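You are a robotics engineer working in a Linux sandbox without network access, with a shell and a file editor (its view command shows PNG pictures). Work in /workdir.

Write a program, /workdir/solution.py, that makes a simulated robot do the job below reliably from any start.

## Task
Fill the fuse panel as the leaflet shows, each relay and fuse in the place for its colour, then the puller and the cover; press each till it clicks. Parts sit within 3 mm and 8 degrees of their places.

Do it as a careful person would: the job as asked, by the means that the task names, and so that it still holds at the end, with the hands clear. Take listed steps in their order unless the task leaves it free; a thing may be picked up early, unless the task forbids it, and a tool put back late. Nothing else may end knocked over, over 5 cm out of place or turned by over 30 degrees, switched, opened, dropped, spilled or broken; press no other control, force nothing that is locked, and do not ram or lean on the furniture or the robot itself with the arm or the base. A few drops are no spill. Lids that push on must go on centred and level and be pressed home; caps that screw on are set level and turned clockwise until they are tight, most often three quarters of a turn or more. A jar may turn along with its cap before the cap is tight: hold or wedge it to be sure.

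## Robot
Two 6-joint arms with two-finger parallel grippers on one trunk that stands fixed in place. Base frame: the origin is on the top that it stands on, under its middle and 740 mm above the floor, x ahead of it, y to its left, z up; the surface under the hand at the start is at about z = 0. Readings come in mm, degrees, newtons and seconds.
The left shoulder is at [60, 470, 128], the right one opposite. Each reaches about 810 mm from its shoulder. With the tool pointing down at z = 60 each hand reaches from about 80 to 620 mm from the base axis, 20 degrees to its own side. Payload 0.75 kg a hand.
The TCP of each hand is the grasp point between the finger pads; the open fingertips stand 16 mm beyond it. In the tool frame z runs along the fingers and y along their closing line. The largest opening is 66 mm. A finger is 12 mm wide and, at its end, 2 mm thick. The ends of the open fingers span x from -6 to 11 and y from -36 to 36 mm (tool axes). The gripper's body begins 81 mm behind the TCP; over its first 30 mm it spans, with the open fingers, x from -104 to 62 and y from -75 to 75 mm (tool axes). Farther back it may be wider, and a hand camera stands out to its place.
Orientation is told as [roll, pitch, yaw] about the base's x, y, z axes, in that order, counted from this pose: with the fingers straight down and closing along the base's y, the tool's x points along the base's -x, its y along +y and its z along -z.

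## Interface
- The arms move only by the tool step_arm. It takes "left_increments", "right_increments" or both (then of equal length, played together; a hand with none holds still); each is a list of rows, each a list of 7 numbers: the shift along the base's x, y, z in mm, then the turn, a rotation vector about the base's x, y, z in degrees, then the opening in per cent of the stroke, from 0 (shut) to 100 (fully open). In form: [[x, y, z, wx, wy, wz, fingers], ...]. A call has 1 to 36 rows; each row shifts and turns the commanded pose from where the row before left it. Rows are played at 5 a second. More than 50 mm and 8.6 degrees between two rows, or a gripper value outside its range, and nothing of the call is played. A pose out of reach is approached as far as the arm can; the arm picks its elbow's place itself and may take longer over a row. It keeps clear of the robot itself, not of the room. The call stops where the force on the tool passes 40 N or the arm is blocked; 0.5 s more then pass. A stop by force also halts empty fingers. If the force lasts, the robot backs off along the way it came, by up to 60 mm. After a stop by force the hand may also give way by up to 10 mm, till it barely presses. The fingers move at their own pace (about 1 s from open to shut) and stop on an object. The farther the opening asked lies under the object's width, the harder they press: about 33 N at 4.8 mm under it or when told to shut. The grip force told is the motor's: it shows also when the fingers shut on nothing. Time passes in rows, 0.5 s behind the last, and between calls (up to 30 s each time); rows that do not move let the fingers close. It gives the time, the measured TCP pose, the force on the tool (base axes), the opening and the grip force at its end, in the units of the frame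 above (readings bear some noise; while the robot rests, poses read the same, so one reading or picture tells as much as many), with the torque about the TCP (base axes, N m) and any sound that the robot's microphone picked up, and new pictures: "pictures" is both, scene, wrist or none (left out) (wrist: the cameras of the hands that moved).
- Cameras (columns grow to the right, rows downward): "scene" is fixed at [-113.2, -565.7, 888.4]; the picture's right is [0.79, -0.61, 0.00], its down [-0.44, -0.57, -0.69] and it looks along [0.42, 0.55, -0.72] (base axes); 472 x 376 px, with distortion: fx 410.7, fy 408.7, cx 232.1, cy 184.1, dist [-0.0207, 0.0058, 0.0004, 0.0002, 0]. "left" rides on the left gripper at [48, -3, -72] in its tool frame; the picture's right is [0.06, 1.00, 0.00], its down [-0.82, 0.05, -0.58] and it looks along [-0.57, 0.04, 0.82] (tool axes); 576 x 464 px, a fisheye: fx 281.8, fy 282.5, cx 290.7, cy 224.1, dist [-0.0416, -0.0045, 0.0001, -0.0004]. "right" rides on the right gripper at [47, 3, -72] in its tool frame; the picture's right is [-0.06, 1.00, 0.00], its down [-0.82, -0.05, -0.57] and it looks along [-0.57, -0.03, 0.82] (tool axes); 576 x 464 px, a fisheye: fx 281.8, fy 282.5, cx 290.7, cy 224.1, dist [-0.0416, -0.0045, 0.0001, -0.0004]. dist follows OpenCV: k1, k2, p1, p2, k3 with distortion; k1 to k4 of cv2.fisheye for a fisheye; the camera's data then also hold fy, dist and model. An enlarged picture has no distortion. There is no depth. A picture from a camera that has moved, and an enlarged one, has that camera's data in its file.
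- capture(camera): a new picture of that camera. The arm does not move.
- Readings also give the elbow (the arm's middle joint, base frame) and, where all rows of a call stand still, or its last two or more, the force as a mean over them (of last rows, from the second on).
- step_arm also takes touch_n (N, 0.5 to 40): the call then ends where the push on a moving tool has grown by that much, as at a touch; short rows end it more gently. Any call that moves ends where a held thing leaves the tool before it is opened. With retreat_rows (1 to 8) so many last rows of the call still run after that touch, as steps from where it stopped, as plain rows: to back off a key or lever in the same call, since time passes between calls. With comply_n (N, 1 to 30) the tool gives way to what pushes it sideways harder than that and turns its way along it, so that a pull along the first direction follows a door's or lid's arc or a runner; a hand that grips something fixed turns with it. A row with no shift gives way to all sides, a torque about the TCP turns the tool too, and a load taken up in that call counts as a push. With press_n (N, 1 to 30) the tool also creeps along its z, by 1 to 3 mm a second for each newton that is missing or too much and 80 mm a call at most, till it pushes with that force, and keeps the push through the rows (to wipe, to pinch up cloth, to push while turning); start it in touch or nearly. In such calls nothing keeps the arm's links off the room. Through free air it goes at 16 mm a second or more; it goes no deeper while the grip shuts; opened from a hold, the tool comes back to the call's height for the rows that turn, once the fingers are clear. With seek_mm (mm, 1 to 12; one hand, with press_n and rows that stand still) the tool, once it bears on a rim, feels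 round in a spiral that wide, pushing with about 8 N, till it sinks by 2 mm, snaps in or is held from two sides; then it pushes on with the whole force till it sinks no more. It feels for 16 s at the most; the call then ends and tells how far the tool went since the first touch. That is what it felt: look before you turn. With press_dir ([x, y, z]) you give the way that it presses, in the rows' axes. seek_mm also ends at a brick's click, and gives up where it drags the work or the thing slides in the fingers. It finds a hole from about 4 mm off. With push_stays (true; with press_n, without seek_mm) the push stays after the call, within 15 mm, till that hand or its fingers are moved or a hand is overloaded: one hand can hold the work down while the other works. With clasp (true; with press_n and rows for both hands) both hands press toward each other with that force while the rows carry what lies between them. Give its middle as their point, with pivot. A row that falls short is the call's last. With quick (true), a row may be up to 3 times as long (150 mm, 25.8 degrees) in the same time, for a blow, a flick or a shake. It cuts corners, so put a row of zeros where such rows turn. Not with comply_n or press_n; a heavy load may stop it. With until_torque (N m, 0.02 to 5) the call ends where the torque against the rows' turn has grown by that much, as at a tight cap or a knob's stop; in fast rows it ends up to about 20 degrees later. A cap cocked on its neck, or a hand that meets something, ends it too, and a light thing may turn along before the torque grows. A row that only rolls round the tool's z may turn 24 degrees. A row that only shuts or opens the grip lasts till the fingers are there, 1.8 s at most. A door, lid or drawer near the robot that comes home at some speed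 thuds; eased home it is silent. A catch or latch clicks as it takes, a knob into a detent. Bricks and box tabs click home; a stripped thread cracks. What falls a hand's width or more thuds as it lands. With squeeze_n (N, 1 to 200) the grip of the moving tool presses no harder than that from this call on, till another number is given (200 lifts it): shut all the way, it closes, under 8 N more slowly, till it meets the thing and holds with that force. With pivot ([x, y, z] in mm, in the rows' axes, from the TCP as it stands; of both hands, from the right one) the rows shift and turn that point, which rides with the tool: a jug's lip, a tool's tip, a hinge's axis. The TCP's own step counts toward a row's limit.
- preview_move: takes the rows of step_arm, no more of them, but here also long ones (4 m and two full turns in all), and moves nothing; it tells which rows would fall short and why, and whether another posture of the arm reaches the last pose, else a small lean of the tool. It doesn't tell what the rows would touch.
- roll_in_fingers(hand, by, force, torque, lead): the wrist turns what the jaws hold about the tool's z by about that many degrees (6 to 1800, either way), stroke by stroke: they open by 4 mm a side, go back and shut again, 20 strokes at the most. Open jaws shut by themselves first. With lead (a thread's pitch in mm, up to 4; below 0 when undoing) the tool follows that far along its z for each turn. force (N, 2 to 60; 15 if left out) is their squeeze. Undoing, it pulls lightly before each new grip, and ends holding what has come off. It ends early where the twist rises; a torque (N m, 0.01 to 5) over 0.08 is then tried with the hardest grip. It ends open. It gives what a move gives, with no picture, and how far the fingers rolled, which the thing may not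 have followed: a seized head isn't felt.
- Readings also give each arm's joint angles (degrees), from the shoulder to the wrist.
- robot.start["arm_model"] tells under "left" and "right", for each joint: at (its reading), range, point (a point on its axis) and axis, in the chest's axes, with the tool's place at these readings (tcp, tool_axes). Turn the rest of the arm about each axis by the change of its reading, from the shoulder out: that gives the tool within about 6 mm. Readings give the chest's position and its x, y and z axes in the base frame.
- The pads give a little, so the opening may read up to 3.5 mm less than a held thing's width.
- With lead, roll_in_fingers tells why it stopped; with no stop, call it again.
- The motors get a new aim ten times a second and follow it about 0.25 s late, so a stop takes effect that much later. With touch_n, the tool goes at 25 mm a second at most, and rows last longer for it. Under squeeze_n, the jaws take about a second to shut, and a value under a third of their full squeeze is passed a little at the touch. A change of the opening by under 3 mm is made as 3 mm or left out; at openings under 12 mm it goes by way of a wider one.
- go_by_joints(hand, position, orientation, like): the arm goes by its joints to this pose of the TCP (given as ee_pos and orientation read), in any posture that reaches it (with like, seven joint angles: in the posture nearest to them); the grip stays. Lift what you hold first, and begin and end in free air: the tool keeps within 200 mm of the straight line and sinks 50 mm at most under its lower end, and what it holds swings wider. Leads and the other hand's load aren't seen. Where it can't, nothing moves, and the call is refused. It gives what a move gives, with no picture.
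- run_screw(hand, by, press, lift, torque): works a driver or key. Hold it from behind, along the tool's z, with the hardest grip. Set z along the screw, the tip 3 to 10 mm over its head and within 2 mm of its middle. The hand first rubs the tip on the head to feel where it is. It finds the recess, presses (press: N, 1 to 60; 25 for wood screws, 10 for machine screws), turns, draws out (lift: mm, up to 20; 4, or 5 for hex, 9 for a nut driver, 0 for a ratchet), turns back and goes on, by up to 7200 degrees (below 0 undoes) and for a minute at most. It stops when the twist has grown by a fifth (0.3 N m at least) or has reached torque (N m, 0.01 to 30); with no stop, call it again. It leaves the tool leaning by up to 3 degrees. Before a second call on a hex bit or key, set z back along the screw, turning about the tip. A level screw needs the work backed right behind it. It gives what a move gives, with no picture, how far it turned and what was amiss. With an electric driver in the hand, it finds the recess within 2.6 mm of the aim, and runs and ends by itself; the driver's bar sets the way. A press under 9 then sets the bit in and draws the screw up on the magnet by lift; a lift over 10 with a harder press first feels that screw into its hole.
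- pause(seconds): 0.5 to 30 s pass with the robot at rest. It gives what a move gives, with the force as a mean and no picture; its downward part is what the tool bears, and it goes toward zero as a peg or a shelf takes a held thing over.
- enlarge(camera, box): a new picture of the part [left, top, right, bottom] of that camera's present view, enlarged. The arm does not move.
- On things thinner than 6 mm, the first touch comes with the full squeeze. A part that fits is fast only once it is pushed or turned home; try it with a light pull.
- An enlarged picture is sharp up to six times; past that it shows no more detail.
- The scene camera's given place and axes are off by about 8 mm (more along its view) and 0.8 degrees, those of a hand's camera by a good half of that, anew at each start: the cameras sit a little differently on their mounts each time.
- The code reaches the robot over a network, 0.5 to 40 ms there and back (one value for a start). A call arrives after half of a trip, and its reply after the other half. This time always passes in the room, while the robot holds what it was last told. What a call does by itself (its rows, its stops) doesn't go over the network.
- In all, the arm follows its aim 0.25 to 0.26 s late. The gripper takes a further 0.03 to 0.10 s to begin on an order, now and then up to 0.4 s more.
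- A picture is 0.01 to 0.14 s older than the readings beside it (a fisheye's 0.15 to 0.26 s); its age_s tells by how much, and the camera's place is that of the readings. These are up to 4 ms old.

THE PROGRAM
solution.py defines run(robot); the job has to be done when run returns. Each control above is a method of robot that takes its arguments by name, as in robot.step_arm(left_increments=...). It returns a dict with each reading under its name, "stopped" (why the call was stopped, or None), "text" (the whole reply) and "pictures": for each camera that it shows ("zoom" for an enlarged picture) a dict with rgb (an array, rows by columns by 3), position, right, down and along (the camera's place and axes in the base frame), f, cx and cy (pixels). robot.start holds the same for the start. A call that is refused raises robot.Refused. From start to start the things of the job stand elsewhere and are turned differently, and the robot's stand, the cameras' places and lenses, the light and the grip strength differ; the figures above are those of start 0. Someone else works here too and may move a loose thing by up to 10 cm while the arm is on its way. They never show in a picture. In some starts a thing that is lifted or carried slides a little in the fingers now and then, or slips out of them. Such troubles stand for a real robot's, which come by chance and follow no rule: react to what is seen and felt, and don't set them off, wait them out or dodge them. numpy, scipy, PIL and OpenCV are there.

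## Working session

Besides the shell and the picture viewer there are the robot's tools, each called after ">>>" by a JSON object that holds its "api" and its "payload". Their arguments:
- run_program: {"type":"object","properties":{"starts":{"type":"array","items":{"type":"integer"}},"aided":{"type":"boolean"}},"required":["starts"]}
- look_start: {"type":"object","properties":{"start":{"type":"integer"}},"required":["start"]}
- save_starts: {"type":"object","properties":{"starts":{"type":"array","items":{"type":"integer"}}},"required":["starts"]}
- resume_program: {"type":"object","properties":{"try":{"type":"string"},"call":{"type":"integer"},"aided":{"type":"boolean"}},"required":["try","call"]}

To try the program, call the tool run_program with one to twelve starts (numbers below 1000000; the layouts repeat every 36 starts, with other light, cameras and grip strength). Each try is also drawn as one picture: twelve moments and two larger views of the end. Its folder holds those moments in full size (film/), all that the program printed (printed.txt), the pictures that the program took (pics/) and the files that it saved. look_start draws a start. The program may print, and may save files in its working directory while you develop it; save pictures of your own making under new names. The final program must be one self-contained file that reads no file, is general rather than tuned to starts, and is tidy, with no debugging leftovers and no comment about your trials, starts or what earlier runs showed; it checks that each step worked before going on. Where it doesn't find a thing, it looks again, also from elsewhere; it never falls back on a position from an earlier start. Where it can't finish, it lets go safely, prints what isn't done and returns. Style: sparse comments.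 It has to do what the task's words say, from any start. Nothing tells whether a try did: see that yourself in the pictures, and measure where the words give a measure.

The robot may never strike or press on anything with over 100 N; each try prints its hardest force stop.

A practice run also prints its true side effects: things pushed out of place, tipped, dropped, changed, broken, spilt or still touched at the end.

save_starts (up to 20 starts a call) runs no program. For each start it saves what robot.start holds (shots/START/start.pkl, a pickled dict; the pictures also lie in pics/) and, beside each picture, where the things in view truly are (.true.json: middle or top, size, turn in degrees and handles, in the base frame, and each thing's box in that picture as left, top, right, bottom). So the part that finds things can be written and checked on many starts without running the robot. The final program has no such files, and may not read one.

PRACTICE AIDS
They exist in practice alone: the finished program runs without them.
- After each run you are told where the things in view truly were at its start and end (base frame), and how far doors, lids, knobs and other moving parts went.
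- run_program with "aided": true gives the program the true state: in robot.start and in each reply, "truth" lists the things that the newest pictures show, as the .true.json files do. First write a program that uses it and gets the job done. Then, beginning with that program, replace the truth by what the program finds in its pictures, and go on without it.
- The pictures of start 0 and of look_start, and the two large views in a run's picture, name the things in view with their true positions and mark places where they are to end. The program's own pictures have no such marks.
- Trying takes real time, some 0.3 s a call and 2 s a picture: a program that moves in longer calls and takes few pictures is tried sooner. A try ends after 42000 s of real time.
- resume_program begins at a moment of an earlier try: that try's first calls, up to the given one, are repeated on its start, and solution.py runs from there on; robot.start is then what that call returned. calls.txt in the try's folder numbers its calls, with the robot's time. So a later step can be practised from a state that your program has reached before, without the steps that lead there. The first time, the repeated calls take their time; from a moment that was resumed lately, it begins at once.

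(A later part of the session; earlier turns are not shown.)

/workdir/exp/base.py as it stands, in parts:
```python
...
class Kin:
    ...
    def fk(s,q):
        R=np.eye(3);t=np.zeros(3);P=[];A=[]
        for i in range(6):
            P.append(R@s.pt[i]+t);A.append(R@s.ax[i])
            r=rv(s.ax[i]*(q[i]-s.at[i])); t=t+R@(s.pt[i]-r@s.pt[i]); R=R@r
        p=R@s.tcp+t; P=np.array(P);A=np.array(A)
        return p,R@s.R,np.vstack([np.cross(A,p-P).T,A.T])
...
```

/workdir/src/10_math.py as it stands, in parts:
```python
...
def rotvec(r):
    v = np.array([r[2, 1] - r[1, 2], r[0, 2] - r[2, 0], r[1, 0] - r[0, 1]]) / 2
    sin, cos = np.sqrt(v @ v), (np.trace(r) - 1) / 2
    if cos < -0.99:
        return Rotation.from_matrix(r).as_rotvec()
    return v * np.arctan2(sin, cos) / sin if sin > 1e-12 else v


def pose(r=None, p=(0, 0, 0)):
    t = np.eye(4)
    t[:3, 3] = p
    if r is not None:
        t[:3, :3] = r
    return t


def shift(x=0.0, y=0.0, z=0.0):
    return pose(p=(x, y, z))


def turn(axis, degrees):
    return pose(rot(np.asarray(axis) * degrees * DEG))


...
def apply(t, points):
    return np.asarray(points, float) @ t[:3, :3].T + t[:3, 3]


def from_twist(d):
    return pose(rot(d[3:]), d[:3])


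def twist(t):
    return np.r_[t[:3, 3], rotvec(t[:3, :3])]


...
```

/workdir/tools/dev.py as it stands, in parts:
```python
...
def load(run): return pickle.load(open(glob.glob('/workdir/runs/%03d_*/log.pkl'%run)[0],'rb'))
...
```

```bash
cd /workdir && cat tools/dev.py tools/calib.py exp/kin.py exp/base.py exp/armdata.py exp/calparts.py; cat solution.py
```

```text
import glob, pickle, sys, time
for _f in sorted(glob.glob('/workdir/src/[0-9]*.py')): exec(compile(open(_f).read(),_f,'exec'))
np.set_printoptions(precision=2,suppress=True,linewidth=170)
def load(run): return pickle.load(open(glob.glob('/workdir/runs/%03d_*/log.pkl'%run)[0],'rb'))
def overlay(view,fit=None,i=0,scale=1,gain=1.0,text=''):
    im=np.clip(255*(view.rgb/255.)**(1/gain),0,255).astype(np.uint8); im=cv2.resize(im,None,fx=scale,fy=scale,interpolation=cv2.INTER_CUBIC)
    for f in (fit if isinstance(fit,(list,tuple)) else [fit]):
        if f is not None and hasattr(f,'seen'):
            s=f.seen
            for u,g,v in zip(s['u'],s['good'],s['view']):
                if v==i: cv2.circle(im,tuple(np.rint(((u+.5)*scale-.5)*16).astype(int)),14,(0,255,0) if g else (255,0,255),-1,cv2.LINE_AA,4)
    cv2.putText(im,text,(3,14),0,.5,(255,255,0),1,cv2.LINE_AA)
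    return im
def sheet(ims,out='/workdir/v/a.png',cols=3,size=None):
    if size: ims=[cv2.resize(i,None,fx=size/max(i.shape[:2]),fy=size/max(i.shape[:2]),interpolation=cv2.INTER_AREA) for i in ims]
    h=max(i.shape[0] for i in ims);w=max(i.shape[1] for i in ims); M=np.zeros((h*((len(ims)+cols-1)//cols),w*min(cols,len(ims)),3),np.uint8)
    for k,i in enumerate(ims): M[k//cols*h:k//cols*h+i.shape[0],k%cols*w:k%cols*w+i.shape[1]]=i
    cv2.imwrite(out,M[...,::-1])
exec(open('/workdir/tools/calib.py').read())
def calibrate(make,P,groups,free,rounds=(8,6,5,4,3,3,2,2,2),floor=.04,prior=None,quiet=False):
    """groups: dict(at=shape pose, views, cov, [guess], [arg], [screens]); make(P,arg,counts)->(shape,counts); key 'tie' shares one pose"""
    P=dict(P); P0=dict(P); ties=sorted({g.get('tie',i) for i,g in enumerate(groups)},key=str); m=len(free); N=m+6*len(ties)
    for g in groups: g.setdefault('guess',g['at'].copy())
    for reach in rounds:
        data=[]; cache={}
        for i,g in enumerate(groups):
            a=g.get('arg')
            if a not in cache:
                s,cnt=make(P,a,None); cache[a]=(s,np.stack([(make({**P,k:P[k]+.01},a,cnt)[0].points[:,:3]-s.points[:,:3])/.01 for k in free],-1) if m else np.zeros((len(s.points),3,0)))
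            s,D=cache[a]; o=m+6*ties.index(g.get('tie',i))
            for v in g['views']:
                e=edge_profiles(s,g['at'],v,g.get('screens',()),int(np.ceil(reach))+2)
                if e is None: continue
                J=np.zeros((len(e['u']),N)); J[:,:m]=np.einsum('ni,nik->nk',e['jac'][:,:3],D[e['index']]); J[:,o:o+6]=e['jac']
                data.append((J,*ridges(e['strength'],floor),e['weight']))
        where=data[0][1]; J=np.concatenate([d[0] for d in data]); worth=np.concatenate([d[2] for d in data]); weight=np.concatenate([d[3] for d in data]); where=np.concatenate([d[1] for d in data])
        info=np.zeros((N,N)); off=np.zeros(N); info[range(m),range(m)]=[1/(prior or {}).get(k,3)**2 for k in free]; off[:m]=[P[k]-P0[k] for k in free]
        for i,g in enumerate(groups):
            o=m+6*ties.index(g.get('tie',i)); info[o:o+6,o:o+6]=np.linalg.inv(g['cov']); off[o:o+6]=twist(inv(g['guess'])@g['at'])
        d=np.zeros(N); rows=np.arange(len(J))
        for width in np.array([1,.7,.5,.4])*reach:
            gap=where-(J@d)[:,None]; pick=np.argmax(worth*np.exp(-(gap/(1.5*width))**2/2),1); miss,found=gap[rows,pick],worth[rows,pick]
            w=weight*found/(1+(miss/width)**2)**2; H=J.T*w@J+info; d=d+np.linalg.solve(H,J.T@(w*miss)-info@(off+d))
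        for k,x in zip(free,d): P[k]+=x
        for i,g in enumerate(groups):
            o=m+6*ties.index(g.get('tie',i)); g['at']=g['at']@from_twist(d[o:o+6])
    sd=np.sqrt(np.diag(np.linalg.inv(H)))[:m]
    if not quiet: print('inl',((np.abs(miss)<1)&(found>0)).mean(),'med',np.median(np.abs(miss[found>0])),' '.join('%s=%.3f(%.2f)'%(k,P[k],s) for k,s in zip(free,sd)))
    return P
def counted(s,n):
    cnt=[]; _l=s.line
    def line(a,b,n1,n2,step,radius=0.,weight=1.,bright=0):
        k=len(cnt); L=np.linalg.norm(np.asarray(b,float)-a); cnt.append(max(1,round(L/step)) if n is None else n[k]); _l(a,b,n1,n2,L/cnt[-1],radius,weight,bright)
    s.line=line; return cnt
def told_tool(r,h): return pose(Rotation.from_euler('xyz',r[h+'_orientation'],degrees=True).as_matrix()@np.diag([-1.,1,-1]),r[h+'_ee_pos'])
import numpy as np
from scipy.spatial.transform import Rotation as Rot
def rv(w):
    a=np.linalg.norm(w)
    if a<1e-12: return np.eye(3)
    k=w/a; K=np.array([[0,-k[2],k[1]],[k[2],0,-k[0]],[-k[1],k[0],0]])
    return np.eye(3)+np.sin(a)*K+(1-np.cos(a))*K@K
class Kin:
    def __init__(s,start,h):
        m=start['arm_model'][h]; j=[0,1,3,4,5,6]; c=np.array(start['chest position'])
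        s.at=np.radians(np.array(m['at'])[j]); s.pt=np.array(m['point'])[j]+c; s.ax=np.array(m['axis'])[j]; s.ax/=np.linalg.norm(s.ax,axis=1)[:,None]
        s.tcp=np.array(m['tcp'])+c; s.R=Rot.from_matrix(np.array(m['tool_axes']).T).as_matrix()
    def fk(s,q):
        R=np.eye(3);t=np.zeros(3);P=[];A=[]
        for i in range(6):
            P.append(R@s.pt[i]+t);A.append(R@s.ax[i])
            r=rv(s.ax[i]*(q[i]-s.at[i])); t=t+R@(s.pt[i]-r@s.pt[i]); R=R@r
        p=R@s.tcp+t; P=np.array(P);A=np.array(A)
        return p,R@s.R,np.vstack([np.cross(A,p-P).T,A.T])
    def ik(s,p,R,q):
        q=np.array(q,float)
        for _ in range(30):
            p1,R1,J=s.fk(q); e=np.r_[p-p1,Rot.from_matrix(R@R1.T).as_rotvec()]
            d=np.linalg.solve(J,e); q+=d/max(1,np.abs(d).max()/.4)
            if np.abs(d).max()<1e-7: break
        return q
import os, sys, time, pickle
import numpy as np, cv2
from scipy.spatial.transform import Rotation as Rot
R0=np.diag([-1.,1,-1])
def ori2R(o): return Rot.from_euler('xyz',o,degrees=True).as_matrix()@R0
def R2ori(R): return Rot.from_matrix(R@R0).as_euler('xyz',degrees=True)
class X:
    def __init__(s,robot):
        s.r=robot; s.last=robot.start; s.log=[]
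        s.cmd={h:[np.array(robot.start[h+'_ee_pos'],float),ori2R(robot.start[h+'_orientation']),100.] for h in('left','right')}
    def rows(s,h,p,R,g=None,step=40,astep=7,hold=0):
        p0,Rc,g0=s.cmd[h]; g=g0 if g is None else g
        d=np.array(p,float)-p0; w=Rot.from_matrix(R@Rc.T).as_rotvec(degrees=True)
        n=int(max(1,np.ceil(np.linalg.norm(d)/step),np.ceil(np.linalg.norm(w)/astep)))
        s.cmd[h]=[np.array(p,float),R,g]
        return [[*map(float,d/n),*map(float,w/n),g]]*n+[[0,0,0,0,0,0,g]]*hold
    def go(s,h,p,o,g=None,step=40,astep=7,hold=0,quiet=False,**kw):
        R=ori2R(o) if np.shape(o)==(3,) else o
        r=s.r.step_arm(**{h+'_increments':s.rows(h,p,R,g,step,astep,hold)},**kw); s.last=r
        if not quiet: s.show(h)
        s.keep(r); return r
    def show(s,h):
        r=s.last
        e=np.array(r[h+'_ee_pos'])-s.cmd[h][0]; w=Rot.from_matrix(ori2R(r[h+'_orientation'])@s.cmd[h][1].T).as_rotvec(degrees=True)
        print(h,'t',r['clock'],'cmd',np.round(s.cmd[h][0],1),'err',np.round(e,1),np.round(w,1),'F',r[h+'_force'],'q',r[h+'_joint angles'],'op',r[h+'_opening'],r['stopped'] or '')
    def keep(s,r,tag=None):
        s.log.append(dict(r,tag=tag,cmd={h:list(c) for h,c in s.cmd.items()})); return r
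    def save(s,name='log.pkl'):
        pickle.dump(dict(start=s.r.start,log=s.log),open(name,'wb'))
import numpy as np
from scipy.spatial.transform import Rotation as Rot
def rv(w):
    a=np.linalg.norm(w)
    if a<1e-12: return np.eye(3)
    k=w/a; K=np.array([[0,-k[2],k[1]],[k[2],0,-k[0]],[-k[1],k[0],0]])
    return np.eye(3)+np.sin(a)*K+(1-np.cos(a))*K@K
class Kin:
    def __init__(s,start,h):
        m=start['arm_model'][h]; j=[0,1,3,4,5,6]; c=np.array(start['chest position'])
        s.at=np.radians(np.array(m['at'])[j]); s.pt=np.array(m['point'])[j]+c; s.ax=np.array(m['axis'])[j]; s.ax/=np.linalg.norm(s.ax,axis=1)[:,None]
        s.tcp=np.array(m['tcp'])+c; s.R=Rot.from_matrix(np.array(m['tool_axes']).T).as_matrix()
    def fk(s,q):
        R=np.eye(3);t=np.zeros(3);P=[];A=[]
        for i in range(6):
            P.append(R@s.pt[i]+t);A.append(R@s.ax[i])
            r=rv(s.ax[i]*(q[i]-s.at[i])); t=t+R@(s.pt[i]-r@s.pt[i]); R=R@r
        p=R@s.tcp+t; P=np.array(P);A=np.array(A)
        return p,R@s.R,np.vstack([np.cross(A,p-P).T,A.T])
    def ik(s,p,R,q):
        q=np.array(q,float)
        for _ in range(30):
            p1,R1,J=s.fk(q); e=np.r_[p-p1,Rot.from_matrix(R@R1.T).as_rotvec()]
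            d=np.linalg.solve(J,e); q+=d/max(1,np.abs(d).max()/.4)
            if np.abs(d).max()<1e-7: break
        return q
JI=[0,1,3,4,5,6]
def unit(v): v=np.asarray(v,float); return v/np.linalg.norm(v)
def frame(z,x):
    z=unit(z); x=np.asarray(x,float); x=unit(x-z*(x@z)); return np.c_[x,np.cross(z,x),z]
class Y(X):
    def __init__(s,robot):
        super().__init__(robot); st=robot.start
        s.K={h:Kin(st,h) for h in s.cmd}; s.q={h:s.K[h].ik(*s.cmd[h][:2],np.radians(np.array(st[h+'_joint angles'])[JI])) for h in s.cmd}
        s.mount={}
        for h in s.cmd:
            p=st['pictures'][h]; R=s.cmd[h][1]
            s.mount[h]=(R.T@(p['position']-s.cmd[h][0]),R.T@np.c_[p['right'],p['down'],p['along']])
    def solve(s,h,p,R):
        K=s.K[h]; best=None; lo=np.radians([-170,-100,5,-170,-100,-170]); hi=np.radians([170,68,175,170,124,170]); rng=np.random.default_rng(0)
        for k in range(25):
            q0=s.q[h] if k==0 else s.q[h]+rng.normal(0,1,6)*[.3,.2,.2,1,.5,2]
            try: q=K.ik(np.array(p,float),R,q0)
            except Exception: continue
            q=(q+np.pi)%(2*np.pi)-np.pi; p1,R1,_=K.fk(q)
            if np.linalg.norm(p1-p)<.01 and np.abs(R1-R).max()<1e-3 and (q>lo).all() and (q<hi).all() and q[4]>.1 and q[2]>.25:
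                c=np.abs(q-s.q[h]).sum()
                if best is None or c<best[0]: best=(c,q)
        if best is None: raise ValueError('no ik %s %s'%(h,p))
        return best[1]
    def jrows(s,h,qs,g=None):
        out=[]
        for q in qs:
            p,R,_=s.K[h].fk(q); out+=s.rows(h,p,R,g,49,8.5); s.q[h]=np.array(q)
        return out
    def play(s,h,rows,quiet=False,**kw):
        while rows:
            r=s.r.step_arm(**{h+'_increments':rows[:36]},**(kw if len(rows)<=36 else {})); rows=rows[36:]; s.last=r
        if not quiet: s.show(h)
        return s.keep(r)
    def jgo(s,h,p,R,g=None,hold=3,rate=1,**kw):
        R=ori2R(R) if np.shape(R)==(3,) else R
        q=s.solve(h,p,R); q0=s.q[h]; n=int(rate*max(1,np.abs(q-q0).max()/np.radians(5))+1)
        return s.play(h,s.jrows(h,[q0+(q-q0)*min(1,(k+1)/n) for k in range(n+hold)],g),**kw)
    def lookat(s,h,c,t,down,**kw):
        z=unit(np.array(t,float)-c); y=np.array(down,float); y=unit(y-z*(y@z)); Rc=np.c_[np.cross(y,z),y,z]
        R=Rot.from_matrix(Rc@s.mount[h][1].T).as_matrix(); return s.jgo(h,np.array(c)-R@s.mount[h][0],R,pictures='wrist',**kw)
    def zoom(s,cam,box): return s.keep(s.r.enlarge(camera=cam,box=[int(round(b)) for b in box]))
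    def zoomat(s,cam,P,half):
        p=[l for l in [s.r.start]+s.log if cam in l.get('pictures',{})][-1]['pictures'][cam]
        v=np.c_[p['right'],p['down'],p['along']].T@(np.array(P,float)-p['position'])
        if cam=='scene': u=v[:2]/v[2]*p['f']+[p['cx'],p['cy']]
        else:
            r=np.hypot(*v[:2]); th=np.arctan2(r,v[2]); u=v[:2]/r*th*(1-.0416*th**2)*p['f']+[p['cx'],p['cy']]
        H,W=p['rgb'].shape[:2]; u=np.clip(u,half,[W-half,H-half])
        return s.zoom(cam,[u[0]-half,u[1]-half,u[0]+half,u[1]+half])
exec(open('/workdir/tools/dev.py').read())
sys.path.insert(0,'/workdir/exp'); from kin import Kin
JI=[0,1,3,4,5,6]; S=panel_shape()
def mounts(st):
    M={}
    for h in HANDS:
        v=View(st['pictures'][h]); v.at=inv(told_tool(st,h))@v.at
        f=Fit(finger_shape(66),np.eye(4),adjoint(v.at)@spread([3,3,5],[.3,.3,.5])@adjoint(v.at).T,[v],floor=.03); M[h]=(v.at,inv(f.at)@v.at)
    return M
def labels(v):
    x=v.rgb.astype(np.float32)+10; hsv=cv2.cvtColor(x/265,cv2.COLOR_RGB2HSV); H,Sa,V=hsv.transpose(2,0,1); out={}
    for n,m in dict(green=(H>85)&(H<155)&(Sa>.25),blue=(H>200)&(H<240)&(Sa>.42)&(V>.4),red=((H<10)|(H>340))&(Sa>.5)).items():
        k,l,st,c=cv2.connectedComponentsWithStats(cv2.morphologyEx(m.astype(np.uint8),cv2.MORPH_CLOSE,np.ones((3,3)))); out[n]=[v.ground(c[i],30) for i in range(1,k) if st[i,4]>25]
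    best=None
    for b in out['blue']:
        for r in out['red']:
            for g in out['green']:
                e=np.linalg.norm((b+r)/2-g)+abs(np.linalg.norm(b-r)-44)*.3
                if e<6 and (best is None or e<best[0]): best=(e,g,b-r)
    if best: R=axes(EZ,np.cross(best[2],EZ)); return pose(R,best[1]-R@[-53,11,30])
for run in sys.argv[1:]:
    d=pickle.load(open(f'/workdir/runs/{run}/log.pkl','rb')); M=mounts(d['start']); K={h:Kin(d['start'],h) for h in HANDS}; out=[]; prev=d['start']; ims=[]; known=[]
    items=[(h,r) for r in d['log'] for h in HANDS if h in r.get('pictures',{})]
    guess=[labels(View(r['pictures'][h])) for h,r in items]; med=from_twist(np.median([twist(g) for g in guess if g is not None],0)); print(twist(med),sum(g is not None for g in guess))
    for (h,r),g in zip(items,guess):
        v=View(r['pictures'][h]); scr=placed(v.at@inv(M[h][1]),finger_solids(66)); best=None
        for k in range(6):
            g0=g if g is not None and k<4 else med; A=adjoint(inv(g0)@v.at) if g0 is med else adjoint(shift(-53,11,30)); C=A@spread([3,3,8] if g0 is not med else 6,2)@A.T
            f=Fit(S,g0@from_twist(np.linalg.cholesky(C)@np.random.default_rng(k).normal(size=6)*(k>0)*.7),C,[v],scr)
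            if f.count and (best is None or f.score>best.score): best=f
            if best and best.share>.85: break
        f=Fit(S,best.at,spread(5,3),[v],scr,searches=0)
        q0=np.radians(np.array(r[h+'_joint angles'])[JI]); T=v.told@inv(M[h][0]); q=K[h].ik(T[:3,3],T[:3,:3],q0); qc=K[h].ik(*r['cmd'][h][:2],q0)
        out.append(dict(h=h,q=q,q0=q0,qc=qc,cam=inv(f.at)@v.at,cov=f.cov,told=v.told,share=f.share,count=f.count,F=r[h+'_force'],M=r[h+'_ft_torque']))
    print(run,[(round(float(o['share']),2)) for o in out])
    pickle.dump(dict(obs=out,M=M,start={k:v for k,v in d['start'].items() if k!='pictures'}),open(f'/workdir/exp/arm_{run}.pkl','wb'))
exec(open('/workdir/tools/dev.py').read())
import json
def groups_of(run):
    d=load(run); groups=[]
    for r in d['log']:
        for k,p in r.get('pictures',{}).items():
            if k in HANDS: groups.append((k,[p],r))
            elif k=='zoom' and groups and np.linalg.norm(p['position']-groups[-1][1][0]['position'])<1: groups[-1][1].append(p)
    return groups
def blade(s,x,y,wide,w,z1,along):
    b=(box(w,.8,(z1,0)) if along=='x' else box(.8,w,(z1,0)))+[x,y,0]
    s.add(b+[[0,0,1.5],[0,0,0]],1,rim=False,foot=False,weight=.5)
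    d=(EX if along=='x' else EY); c=np.array([x,y,z1]); n=np.cross(d,EZ)
    for sg in(1,-1): s.line(c-d*(w/2-1.3)+sg*n*.2,c+d*(w/2-1.3)+sg*n*.2,-EZ,sg*n,1,weight=.5)
# part frame: z up from the body's foot, x as the panel's when seated
def fuse(p,a,n):
    g=type('g',(),p); s=Shape(); cnt=counted(s,n)
    s.add(box(g.w,g.t,(0,g.h-g.hh)),1,g.r,rim=False); s.add(box(g.hw,g.ht,(g.h-g.hh,g.h)),1,g.r)
    for sg in(-1,1): blade(s,sg*g.bx,0,0,g.bw,-g.bl,'x')
    return s,cnt
def cube(p,a,n):
    g=type('g',(),p); s=Shape(); cnt=counted(s,n)
    s.add(box(g.w,g.t,(0,g.h)),1,g.r)
    blade(s,g.x1,0,0,g.bw,-g.bl,'y'); blade(s,g.x2,0,0,g.bw,-g.bl,'x')
    for sg in(-1,1): blade(s,g.x3,sg*g.y3,0,g.bw,-g.bl,'x')
    s.mark((g.m0,g.m1),(-g.my,g.my),g.h,1,bright=0)
    return s,cnt
def slim(p,a,n):
    g=type('g',(),p); s=Shape(); cnt=counted(s,n)
    s.add(box(g.w,g.t,(0,g.h)),1,g.r)
    blade(s,g.x1,0,0,g.bw,-g.bl,'y'); blade(s,g.x2,0,0,g.bw,-g.bl,'y')
    for sg in(-1,1): blade(s,g.x3,sg*g.y3,0,g.bw2,-g.bl,'x')
    return s,cnt
def pnp(v,obj,px):
    r=View.rays(v,np.array(px,float))@v.at[:3,:3]; ok,rv,tv=cv2.solvePnP(np.array(obj,float),np.ascontiguousarray(r[:,:2]/r[:,2:]),np.eye(3),None,flags=cv2.SOLVEPNP_SQPNP)
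    return v.at@pose(rot(rv.ravel()),tv.ravel())
if __name__=='__main__':
    g6=groups_of(6); g4=groups_of(4); ims=[]
    V=lambda i,k=1:View(g6[i][1][k])
    def run(mk,P,items,free,prior=None):
        G=[]
        for v,obj,px in items:
            at=pnp(v,obj,px); G.append(dict(at=at,cov=spread(5,5),views=[v]))
        P=calibrate(mk,P,G,free,rounds=(20,14,10,8,6,4,3,2,2),floor=.03,prior=prior)
        for g in G:
            f=Fit(mk(P,0,None)[0],g['at'],spread(.001,.001),g['views'],floor=.03,searches=0); ims.append(overlay(g['views'][0],f,gain=1.3)); print('  up',g['at'][2,:3],g['at'][:3,3])
    P=dict(w=29.2,t=8,h=21.6,hh=3.6,hw=29.2,ht=8.9,r=.5,bx=8.15,bw=8,bl=11.5)
    run(fuse,P,[(V(6),[[-14.6,4,0],[14.6,4,0],[-14.6,4.4,21.6],[-8.1,0,-11.5],[8.1,0,-11.5]][::1],[[214,800-576],[546,748-576],[241,1048-576],[272,662-576],[460,630-576]]),
       (View(g4[1][1][2]),[[-14.6,4,0],[14.6,4,0],[-14.6,4.4,21.6],[14.6,4.4,21.6],[-8.1,0,-11.5],[8.1,0,-11.5]],np.array([[515,243],[420,131],[595,160],[495,52],[455,275],[397,208]])/1.6),
       ],['h','hh','t','ht','bx','bw','bl','hw'],dict(t=.5,ht=.1))
    P=dict(w=28,t=28,h=26,r=1,x1=9,x2=-8.5,x3=0,y3=8.4,bw=6.3,bl=11.5,m0=-12,m1=-8.5,my=12)
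    run(cube,P,[(V(10),[[14,14,0],[-14,14,0],[14,-14,0],[-14,-14,0],[14,-14,26],[-14,-14,26]],[[152,107],[470,107],[152,362],[502,362],[150,534],[466,534]]),
       (V(8),[[14,-14,0],[-14,-14,0],[14,-14,26],[-14,-14,26],[-14,14,26]],[[364,476],[138,282],[557,284],[316,72],[372,45]]),
       (V(15),[[-14,-14,26],[14,-14,26],[-14,14,26],[14,14,26],[-14,-14,0],[14,-14,0]],[[202,182],[518,240],[207,27],[482,82],[142,407],[437,457]]),
       ],['h','x1','x2','x3','y3','bw','bl','m0','m1','my','r'])
    P=dict(w=23,t=15.5,h=26,r=1,x1=7.5,x2=.5,x3=-7,y3=4.5,bw=6.3,bw2=4.8,bl=11.5)
    run(slim,P,[(V(16),[[11.5,7.7,0],[-11.5,7.7,0],[11.5,7.7,26],[-11.5,7.7,26],[-11.5,-7.7,0],[-11.5,-7.7,26]],[[90,273],[342,200],[223,547],[468,495],[400,128],[512,405]])],['h','t','x1','x2','x3','y3','bw','bw2','bl'])
    sheet(ims)
import os, sys, time, pickle
import numpy as np, cv2
from scipy.spatial.transform import Rotation as Rot
R0=np.diag([-1.,1,-1])
def ori2R(o): return Rot.from_euler('xyz',o,degrees=True).as_matrix()@R0
def R2ori(R): return Rot.from_matrix(R@R0).as_euler('xyz',degrees=True)
class X:
    def __init__(s,robot):
        s.r=robot; s.last=robot.start; s.log=[]
        s.cmd={h:[np.array(robot.start[h+'_ee_pos'],float),ori2R(robot.start[h+'_orientation']),100.] for h in('left','right')}
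    def rows(s,h,p,R,g=None,step=40,astep=7,hold=0):
        p0,Rc,g0=s.cmd[h]; g=g0 if g is None else g
        d=np.array(p,float)-p0; w=Rot.from_matrix(R@Rc.T).as_rotvec(degrees=True)
        n=int(max(1,np.ceil(np.linalg.norm(d)/step),np.ceil(np.linalg.norm(w)/astep)))
        s.cmd[h]=[np.array(p,float),R,g]
        return [[*map(float,d/n),*map(float,w/n),g]]*n+[[0,0,0,0,0,0,g]]*hold
    def go(s,h,p,o,g=None,step=40,astep=7,hold=0,quiet=False,**kw):
        R=ori2R(o) if np.shape(o)==(3,) else o
        r=s.r.step_arm(**{h+'_increments':s.rows(h,p,R,g,step,astep,hold)},**kw); s.last=r
        if not quiet: s.show(h)
        s.keep(r); return r
    def show(s,h):
        r=s.last
        e=np.array(r[h+'_ee_pos'])-s.cmd[h][0]; w=Rot.from_matrix(ori2R(r[h+'_orientation'])@s.cmd[h][1].T).as_rotvec(degrees=True)
        print(h,'t',r['clock'],'cmd',np.round(s.cmd[h][0],1),'err',np.round(e,1),np.round(w,1),'F',r[h+'_force'],'q',r[h+'_joint angles'],'op',r[h+'_opening'],r['stopped'] or '')
    def keep(s,r,tag=None):
        s.log.append(dict(r,tag=tag,cmd={h:list(c) for h,c in s.cmd.items()})); return r
    def save(s,name='log.pkl'):
        pickle.dump(dict(start=s.r.start,log=s.log),open(name,'wb'))
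import numpy as np
from scipy.spatial.transform import Rotation as Rot
def rv(w):
    a=np.linalg.norm(w)
    if a<1e-12: return np.eye(3)
    k=w/a; K=np.array([[0,-k[2],k[1]],[k[2],0,-k[0]],[-k[1],k[0],0]])
    return np.eye(3)+np.sin(a)*K+(1-np.cos(a))*K@K
class Kin:
    def __init__(s,start,h):
        m=start['arm_model'][h]; j=[0,1,3,4,5,6]; c=np.array(start['chest position'])
        s.at=np.radians(np.array(m['at'])[j]); s.pt=np.array(m['point'])[j]+c; s.ax=np.array(m['axis'])[j]; s.ax/=np.linalg.norm(s.ax,axis=1)[:,None]
        s.tcp=np.array(m['tcp'])+c; s.R=Rot.from_matrix(np.array(m['tool_axes']).T).as_matrix()
    def fk(s,q):
        R=np.eye(3);t=np.zeros(3);P=[];A=[]
        for i in range(6):
            P.append(R@s.pt[i]+t);A.append(R@s.ax[i])
            r=rv(s.ax[i]*(q[i]-s.at[i])); t=t+R@(s.pt[i]-r@s.pt[i]); R=R@r
        p=R@s.tcp+t; P=np.array(P);A=np.array(A)
        return p,R@s.R,np.vstack([np.cross(A,p-P).T,A.T])
    def ik(s,p,R,q):
        q=np.array(q,float)
        for _ in range(30):
            p1,R1,J=s.fk(q); e=np.r_[p-p1,Rot.from_matrix(R@R1.T).as_rotvec()]
            d=np.linalg.solve(J,e); q+=d/max(1,np.abs(d).max()/.4)
            if np.abs(d).max()<1e-7: break
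        return q
JI=[0,1,3,4,5,6]
def unit(v): v=np.asarray(v,float); return v/np.linalg.norm(v)
def frame(z,x):
    z=unit(z); x=np.asarray(x,float); x=unit(x-z*(x@z)); return np.c_[x,np.cross(z,x),z]
class Y(X):
    def __init__(s,robot):
        super().__init__(robot); st=robot.start
        s.K={h:Kin(st,h) for h in s.cmd}; s.q={h:s.K[h].ik(*s.cmd[h][:2],np.radians(np.array(st[h+'_joint angles'])[JI])) for h in s.cmd}
        s.mount={}
        for h in s.cmd:
            p=st['pictures'][h]; R=s.cmd[h][1]
            s.mount[h]=(R.T@(p['position']-s.cmd[h][0]),R.T@np.c_[p['right'],p['down'],p['along']])
    def solve(s,h,p,R):
        K=s.K[h]; best=None; lo=np.radians([-170,-100,5,-170,-100,-170]); hi=np.radians([170,68,175,170,124,170]); rng=np.random.default_rng(0)
        for k in range(25):
            q0=s.q[h] if k==0 else s.q[h]+rng.normal(0,1,6)*[.3,.2,.2,1,.5,2]
            try: q=K.ik(np.array(p,float),R,q0)
            except Exception: continue
            q=(q+np.pi)%(2*np.pi)-np.pi; p1,R1,_=K.fk(q)
            if np.linalg.norm(p1-p)<.01 and np.abs(R1-R).max()<1e-3 and (q>lo).all() and (q<hi).all() and q[4]>.1 and q[2]>.25:
                c=np.abs(q-s.q[h]).sum()
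                if best is None or c<best[0]: best=(c,q)
        if best is None: raise ValueError('no ik %s %s'%(h,p))
        return best[1]
    def jrows(s,h,qs,g=None):
        out=[]
        for q in qs:
            p,R,_=s.K[h].fk(q); out+=s.rows(h,p,R,g,49,8.5); s.q[h]=np.array(q)
        return out
    def play(s,h,rows,quiet=False,**kw):
        while rows:
            r=s.r.step_arm(**{h+'_increments':rows[:36]},**(kw if len(rows)<=36 else {})); rows=rows[36:]; s.last=r
        if not quiet: s.show(h)
        return s.keep(r)
    def jgo(s,h,p,R,g=None,hold=3,rate=1,**kw):
        R=ori2R(R) if np.shape(R)==(3,) else R
        q=s.solve(h,p,R); q0=s.q[h]; n=int(rate*max(1,np.abs(q-q0).max()/np.radians(5))+1)
        return s.play(h,s.jrows(h,[q0+(q-q0)*min(1,(k+1)/n) for k in range(n+hold)],g),**kw)
    def lookat(s,h,c,t,down,**kw):
        z=unit(np.array(t,float)-c); y=np.array(down,float); y=unit(y-z*(y@z)); Rc=np.c_[np.cross(y,z),y,z]
        R=Rot.from_matrix(Rc@s.mount[h][1].T).as_matrix(); return s.jgo(h,np.array(c)-R@s.mount[h][0],R,pictures='wrist',**kw)
    def zoom(s,cam,box): return s.keep(s.r.enlarge(camera=cam,box=[int(round(b)) for b in box]))
    def zoomat(s,cam,P,half):
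        p=[l for l in [s.r.start]+s.log if cam in l.get('pictures',{})][-1]['pictures'][cam]
        v=np.c_[p['right'],p['down'],p['along']].T@(np.array(P,float)-p['position'])
        if cam=='scene': u=v[:2]/v[2]*p['f']+[p['cx'],p['cy']]
        else:
            r=np.hypot(*v[:2]); th=np.arctan2(r,v[2]); u=v[:2]/r*th*(1-.0416*th**2)*p['f']+[p['cx'],p['cy']]
        H,W=p['rgb'].shape[:2]; u=np.clip(u,half,[W-half,H-half])
        return s.zoom(cam,[u[0]-half,u[1]-half,u[0]+half,u[1]+half])
def run(robot):
    x=Y(robot); t0=time.time(); rng=np.random.default_rng(int(abs(robot.start['left_ee_pos'][0])*10))
    try:
        for h,sg in(('left',1),('right',-1)):
            p=x.cmd[h][0].copy(); p[2]=max(p[2],260); x.jgo(h,p,[0,0,0],quiet=True); x.jgo(h,[280,sg*420,270],[0,0,0],quiet=True)
        for h,sg in(('left',1),('right',-1)):
            x.jgo(h,[280,sg*200,250],[0,0,0],quiet=True); n=0
            while n<22:
                c=np.array([rng.uniform(150,400),sg*rng.uniform(-60,260),rng.uniform(215,330)]); t=np.array([325,60,30])+rng.normal(0,30,3)*[1,1,0]
                z=unit(t-c); yaw=rng.uniform(-np.pi,np.pi); y=np.array([np.cos(yaw),np.sin(yaw),0]); y=unit(y-z*(y@z)); Rc=np.c_[np.cross(y,z),y,z]@rv(np.array([-.3,0,0]))
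                R=Rot.from_matrix(Rc@x.mount[h][1].T).as_matrix(); p=c-R@x.mount[h][0]
                if R[2,2]>-.6 or p[2]<150 or p[0]>420: continue
                try: q=x.solve(h,p,R)
                except ValueError: continue
                ok=True
                for s in np.linspace(0,1,15):
                    pp,RR,_=x.K[h].fk(x.q[h]+(q-x.q[h])*s)
                    pts=np.array([[0,0,16],[-110,0,-100],[0,75,-80],[0,-75,-80],[60,0,-75],[0,0,-230]])@RR.T+pp
                    ok&=bool((pts[:,2]>125).all() and (pts[:,0]<470+.3*(pts[:,2]-125)).all() and (np.hypot(pts[:,0],pts[:,1])>110).all() and (sg*pts[:,1]>-200).all())
                if not ok or abs(q[3])>1.6 or q[4]<.3: continue
                r=x.jgo(h,p,R,pictures='wrist',hold=5,quiet=True); n+=1
                if r['stopped']: print(r['stopped']); return
            x.jgo(h,[280,sg*200,250],[0,0,0],quiet=True); x.jgo(h,[280,sg*420,270],[0,0,0],quiet=True)
    finally:
        x.save(); print(time.time()-t0)
```

View /workdir/start0/pics/000_scene.png

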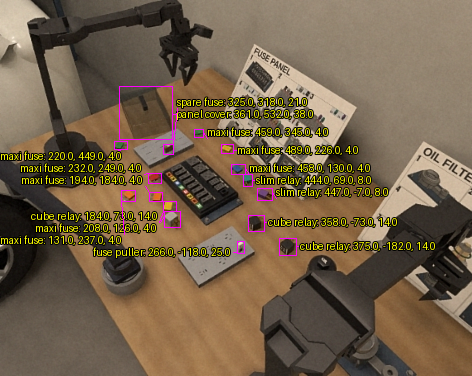

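```bash
cd /workdir && cat > exp/armfit.py <<'EOF'
exec(open('/workdir/tools/dev.py').read())
sys.path.insert(0,'/workdir/exp'); from kin import Kin
from scipy.optimize import least_squares
def grav(K,q):
    # torque at each joint for unit masses at elbow, wrist, tool
    R=np.eye(3);t=np.zeros(3);P=[];A=[]
    for i in range(6):
        P.append(R@K.pt[i]+t);A.append(R@K.ax[i]); r=rot(K.ax[i]*(q[i]-K.at[i])); t=t+R@(K.pt[i]-r@K.pt[i]); R=R@r
    T=pose(R@K.R,R@K.tcp+t); P=np.array(P);A=np.array(A)
    def tau(p,n): return np.r_[np.cross(A[:n],p-P[:n])[:,2]*-1,np.zeros(6-n)]/1000
    return np.array([tau(P[2],2),tau(P[4],3),tau(apply(T,[0,0,-100]),6),tau(apply(T,[-50,0,-100]),6)-tau(apply(T,[0,0,-100]),6)])
if __name__=='__main__':
  for s in (2,10,13):
    d=pickle.load(open(f'/workdir/exp/arm_007_start{s}.pkl','rb')); K={h:Kin(d['start'],h) for h in HANDS}
    O=[o for o in d['obs'] if o['share']>.85]
    for o in O: o['g']=grav(K[o['h']],o['q'])
    def model(x,o,use):
        k=HANDS.index(o['h']); a=x[3+k*40:43+k*40]; g=o['g']; tau=.5*g[0]+.7*g[1]+1.0*g[2]+.4*g[3]
        q=o['q']+a[:6]*DEG+use['g']*a[6:12]*DEG*tau/[1,.5,.35,.05,.06,.02]+use['b']*a[12:18]*DEG*np.tanh((o['qc']-o['q'])/DEG/.2)+use['s']*a[30:36]*(o['q']-K[o['h']].at)*.01
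        p,R,_=K[o['h']].fk(q); sh=shift(*K[o['h']].pt[0])
        T=sh@from_twist(use['base']*a[18:24]*[1,1,1,DEG,DEG,DEG])@inv(sh)@pose(R,p)@from_twist(use['tool']*a[24:30]*[1,1,1,DEG,DEG,DEG])@d['M'][o['h']][1]
        return T
    for name in ['','g','g b','g b tool','g b base','g b s','g b base tool s']:
        use={k:float(k in name.split()) for k in ('g','b','base','tool','s')}
        def res(x,raw=False):
            Pn=shift(325+x[0],x[1],0)@turn(EZ,x[2]); r=[]
            for o in O:
                e=twist(inv(model(x,o,use))@Pn@o['cam']@np.eye(4)); T=model(x,o,use)@inv(d['M'][o['h']][1]); T2=Pn@o['cam']@inv(d['M'][o['h']][1])
                r.append(np.r_[T2[:3,3]-T[:3,3],rotvec(T2[:3,:3]@T[:3,:3].T)/DEG])
            r=np.array(r)
            return r if raw else np.r_[(r/[1,1,1,.3,.3,.3]).ravel(),x[:3]*.01,x[3:]/3]
        f=least_squares(res,np.zeros(83),loss='soft_l1',max_nfev=15); r=res(f.x,True)
        print(s,'%-16s'%name,'rms',np.sqrt((r**2).mean(0)),'panel',f.x[:3])
        if name in('g b','g b base tool s'):
            for k in(0,1): a=f.x[3+k*40:43+k*40]; print('    off',a[:6],'g',a[6:12],'b',a[12:18]); name!='g b' and print('    base',a[18:24],'tool',a[24:30],'s',a[30:36])
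EOF
time python3 exp/armfit.py; cat shots/2/pics/*scene.true.json 2>/dev/null | head -c 600
```

```text
2                  rms [1.77 1.01 1.05 0.43 0.5  0.17] panel [-7.55 34.18  0.06]
2 g                rms [1.63 0.83 0.99 0.39 0.56 0.17] panel [-8.21 35.28  0.14]
2 g b              rms [1.61 0.8  0.93 0.38 0.56 0.17] panel [-8.55 35.43  0.19]
    off [-1.12 -0.78  3.45  2.88 -0.53 -2.06] g [ 0.    0.12 -1.85  0.25  0.07  0.05] b [ 0.03 -0.09 -0.18  0.   -0.16  0.13]
    off [-0.17  0.19  0.79  0.29 -0.39  0.43] g [-0.   -0.2  -0.12  0.08 -0.34 -0.33] b [-0.06  0.02 -0.06  0.04  0.21 -0.01]
2 g b tool         rms [1.21 0.57 1.   0.32 0.41 0.25] panel [-8.56 33.12  0.3 ]
2 g b base         rms [1.19 0.65 0.71 0.25 0.43 0.14] panel [-7.85 32.99  0.16]
2 g b s            rms [1.44 0.78 0.99 0.39 0.41 0.26] panel [-7.86 33.97  0.1 ]
2 g b base tool s  rms [0.87 0.55 1.94 0.21 0.22 0.07] panel [-10.52  32.99   0.15]
    off [-0.29  1.08  1.68  2.49 -0.28 -0.74] g [ 0.    0.67 -0.95  0.16  0.57 -0.08] b [-0.    0.03  0.01  0.09 -0.03  0.12]
    base [ 0.95 -1.81 -0.87 -2.19 -1.04  0.29] tool [ 0.46  0.64  0.8   0.29 -0.51  0.74] s [ 0.21 -0.96 -0.1  -1.16  0.32  0.07]
    off [ 0.12 -0.31  0.64 -0.16 -0.15  0.45] g [ 0.    0.12 -0.36 -0.14 -0.1  -0.1 ] b [ 0.01 -0.2   0.19  0.04  0.06 -0.04]
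    base [-0.12 -2.35 -3.19  0.74  0.04  0.12] tool [ 0.67 -0.29  0.53  0.37 -0.31  0.45] s [ 0.03 -1.26 -0.35 -0.28 -0.39 -0.06]
10                  rms [1.41 1.11 1.73 0.4  0.37 0.25] panel [ -8.07 -13.97   0.28]
10 g                rms [1.6  1.16 1.78 0.44 0.56 0.33] panel [-4.   -7.31  0.65]
10 g b              rms [1.35 1.17 1.37 0.38 0.37 0.24] panel [ -8.85 -14.29   0.26]
    off [-0.63 -0.55  1.76  0.76  0.01  3.92] g [-0.    0.11 -0.85  0.16 -0.03 -0.02] b [-0.09 -0.08  0.1  -0.1   0.17 -0.02]
    off [-1.26 -0.61  1.39  3.5  -1.07  4.42] g [-0.    0.07 -0.04 -0.15 -0.28 -0.25] b [ 0.06 -0.02 -0.01  0.17 -0.01  0.17]
10 g b tool         rms [1.28 1.08 1.33 0.32 0.38 0.23] panel [ -8.57 -14.38   0.25]
10 g b base         rms [1.4  0.81 0.83 0.34 0.36 0.17] panel [-2.64 -4.9   0.61]
10 g b s            rms [1.13 1.16 1.21 0.33 0.3  0.26] panel [-10.49 -14.73   0.28]
10 g b base tool s  rms [0.94 0.66 0.69 0.23 0.23 0.09] panel [ -7.01 -10.24   0.28]
    off [-0.13  0.09  0.95  0.09 -0.18  2.15] g [ 0.    0.26 -0.53  0.06  0.67  0.2 ] b [-0.18  0.01  0.05 -0.16  0.01  0.03]
    base [ 0.3   4.43 -2.28 -1.08  0.17  0.13] tool [-0.72 -0.18  0.24 -0.09 -0.13 -2.16] s [-0.44 -0.95 -0.74 -0.32  0.16  0.2 ]
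    off [-0.51  1.26 -0.2   3.49 -0.82  2.4 ] g [ 0.   -0.19  0.41  0.1  -0.06 -0.19] b [ 0.01 -0.    0.02  0.01  0.    0.06]
    base [ 3.09  0.82 -2.46  1.   -0.71 -0.5 ] tool [ 0.3   0.01  1.64  0.12 -0.31  2.4 ] s [ 0.21  0.06 -0.17  0.25 -0.14  0.05]
13                  rms [1.62 1.06 0.76 0.3  0.37 0.17] panel [-12.14 -15.96  -0.29]
13 g                rms [2.07 1.35 0.68 0.37 0.49 0.21] panel [ -6.58 -10.83  -0.06]
13 g b              rms [1.95 1.3  0.66 0.35 0.53 0.2 ] panel [ -6.41 -10.88  -0.03]
    off [-1.94 -1.27  1.3   3.15 -0.83 -1.43] g [ 0.    0.2   0.22  0.26 -0.5  -0.21] b [-0.02 -0.    0.01  0.07  0.05  0.13]
    off [-1.06  2.31 -0.79  1.53  1.62 -3.83] g [ 0.   -0.8  -0.2  -0.15 -0.14 -0.11] b [-0.04  0.01  0.01  0.07  0.09  0.02]
13 g b tool         rms [1.22 0.87 0.61 0.23 0.42 0.16] panel [-11.54 -16.01  -0.46]
13 g b base         rms [0.78 0.52 0.59 0.19 0.26 0.09] panel [-15.1  -16.46  -0.31]
13 g b s            rms [0.92 0.72 0.72 0.26 0.38 0.28] panel [-14.34 -15.6   -0.29]
13 g b base tool s  rms [0.63 0.5  0.52 0.18 0.23 0.08] panel [-10.3   -9.74  -0.02]
    off [-0.46  0.36  0.9   2.86 -0.61 -0.17] g [ 0.    0.28  0.05  0.13  0.18 -0.04] b [-0.05  0.05  0.07  0.02  0.06  0.07]
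    base [ 1.93  5.43 -0.61 -1.37 -0.51  0.5 ] tool [-0.05 -0.04  0.99  0.08 -0.1   0.17] s [ 0.43 -0.49 -0.31 -0.65  0.18  0.02]
    off [ 0.02  1.86 -0.4   1.2   1.45 -1.39] g [ 0.   -0.45  0.31  0.27  0.03 -0.11] b [ 0.09 -0.01  0.01  0.02 -0.01  0.09]
    base [ 6.86  2.7  -1.55  1.06 -0.51  0.01] tool [ 0.82 -0.81  0.36 -0.27 -0.16 -1.37] s [-0.36  0.46 -0.28  0.38  0.02 -0.12]
{"time_s": 0.0, "things": [{"name": "cube relay", "centre": [455.0, 125.0, 14.0], "size": [28.0, 28.0, 38.0], "yaw": 84.0, "tilt": 90, "foot_top_z": [0.0, 28.0], "box": [254, 158, 265, 170]}, {"name": "cube relay", "centre": [117.0, -114.0, 14.0], "size": [28.0, 28.0, 38.0], "yaw": -141.0, "tilt": 90, "foot_top_z": [0.0, 28.0], "box": [238, 244, 247, 257]}, {"name": "cube relay", "centre": [139.0, -178.0, 14.0], "size": [28.0, 28.0, 38.0], "yaw": -139.0, "tilt": 90, "foot_top_z": [0.0, 28.0], "box": [255, 251, 265, 264]}, {"name": "slim relay", "centre": [153.0, -3.0, 8.0], "size": [15.0, 23.0
real	9m15.301s
user	9m19.743s
sys	0m0.504s
```

```bash
cd /workdir
python3 - <<'EOF'
import pickle,cv2,numpy as np,json,glob
ims=[]
for s in range(20):
    st=pickle.load(open(f'shots/{s}/start.pkl','rb'))
    ims.append(cv2.resize(st['pictures']['left']['rgb'][:,56:520],(300,300),interpolation=cv2.INTER_AREA))
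M=np.vstack([np.hstack(ims[i:i+5]) for i in range(0,20,5)]); cv2.imwrite('v/a.png',M[...,::-1])
from collections import Counter
c=Counter()
for s in range(20):
    seen={}
    for f in glob.glob(f'shots/{s}/**/*.true.json',recursive=True):
        for t in json.load(open(f))['things']: seen[t['name'],tuple(t.get('centre',t.get('top',[0]))) ]=t
    for t in seen.values(): c[t['name'],t.get('tilt'),tuple(t.get('foot_top_z',()))]+=1
for k,v in sorted(c.items(),key=str): print(k,v)
EOF
```

```text
('cube relay', 101, (0.0, 38.0)) 1
('cube relay', 107, (0.0, 38.0)) 1
('cube relay', 90, (0.0, 28.0)) 54
('cube relay', 90, (0.0, 34.0)) 1
('cube relay', 90, (6.0, 34.0)) 1
('cube relay', 94, (0.0, 31.0)) 1
('cube relay', 97, (0.0, 37.0)) 1
('filter cap', 0, (0.0, 93.0)) 4
('fuse puller', 0, (4.0, 46.0)) 20
('maxi fuse', 105, (0.0, 18.0)) 1
('maxi fuse', 112, (0.0, 23.0)) 1
('maxi fuse', 69, (-5.0, 24.0)) 1
('maxi fuse', 70, (-4.0, 16.0)) 1
('maxi fuse', 82, (2.0, 18.0)) 1
('maxi fuse', 86, (-1.0, 15.0)) 1
('maxi fuse', 87, (-1.0, 20.0)) 1
('maxi fuse', 87, (6.0, 17.0)) 1
('maxi fuse', 88, (-1.0, 15.0)) 1
('maxi fuse', 88, (-1.0, 16.0)) 1
('maxi fuse', 88, (-1.0, 9.0)) 147
('maxi fuse', 94, (0.0, 11.0)) 1
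('maxi fuse', 95, (0.0, 12.0)) 1
('maxi fuse', 97, (0.0, 13.0)) 1
('panel cover', 0, (0.0, 76.0)) 20
('relay carrier', 0, (0.0, 16.0)) 7
('slim relay', 101, (0.0, 26.0)) 1
('slim relay', 90, (0.0, 15.0)) 39
('spare fuse', 0, (5.0, 38.0)) 9
```

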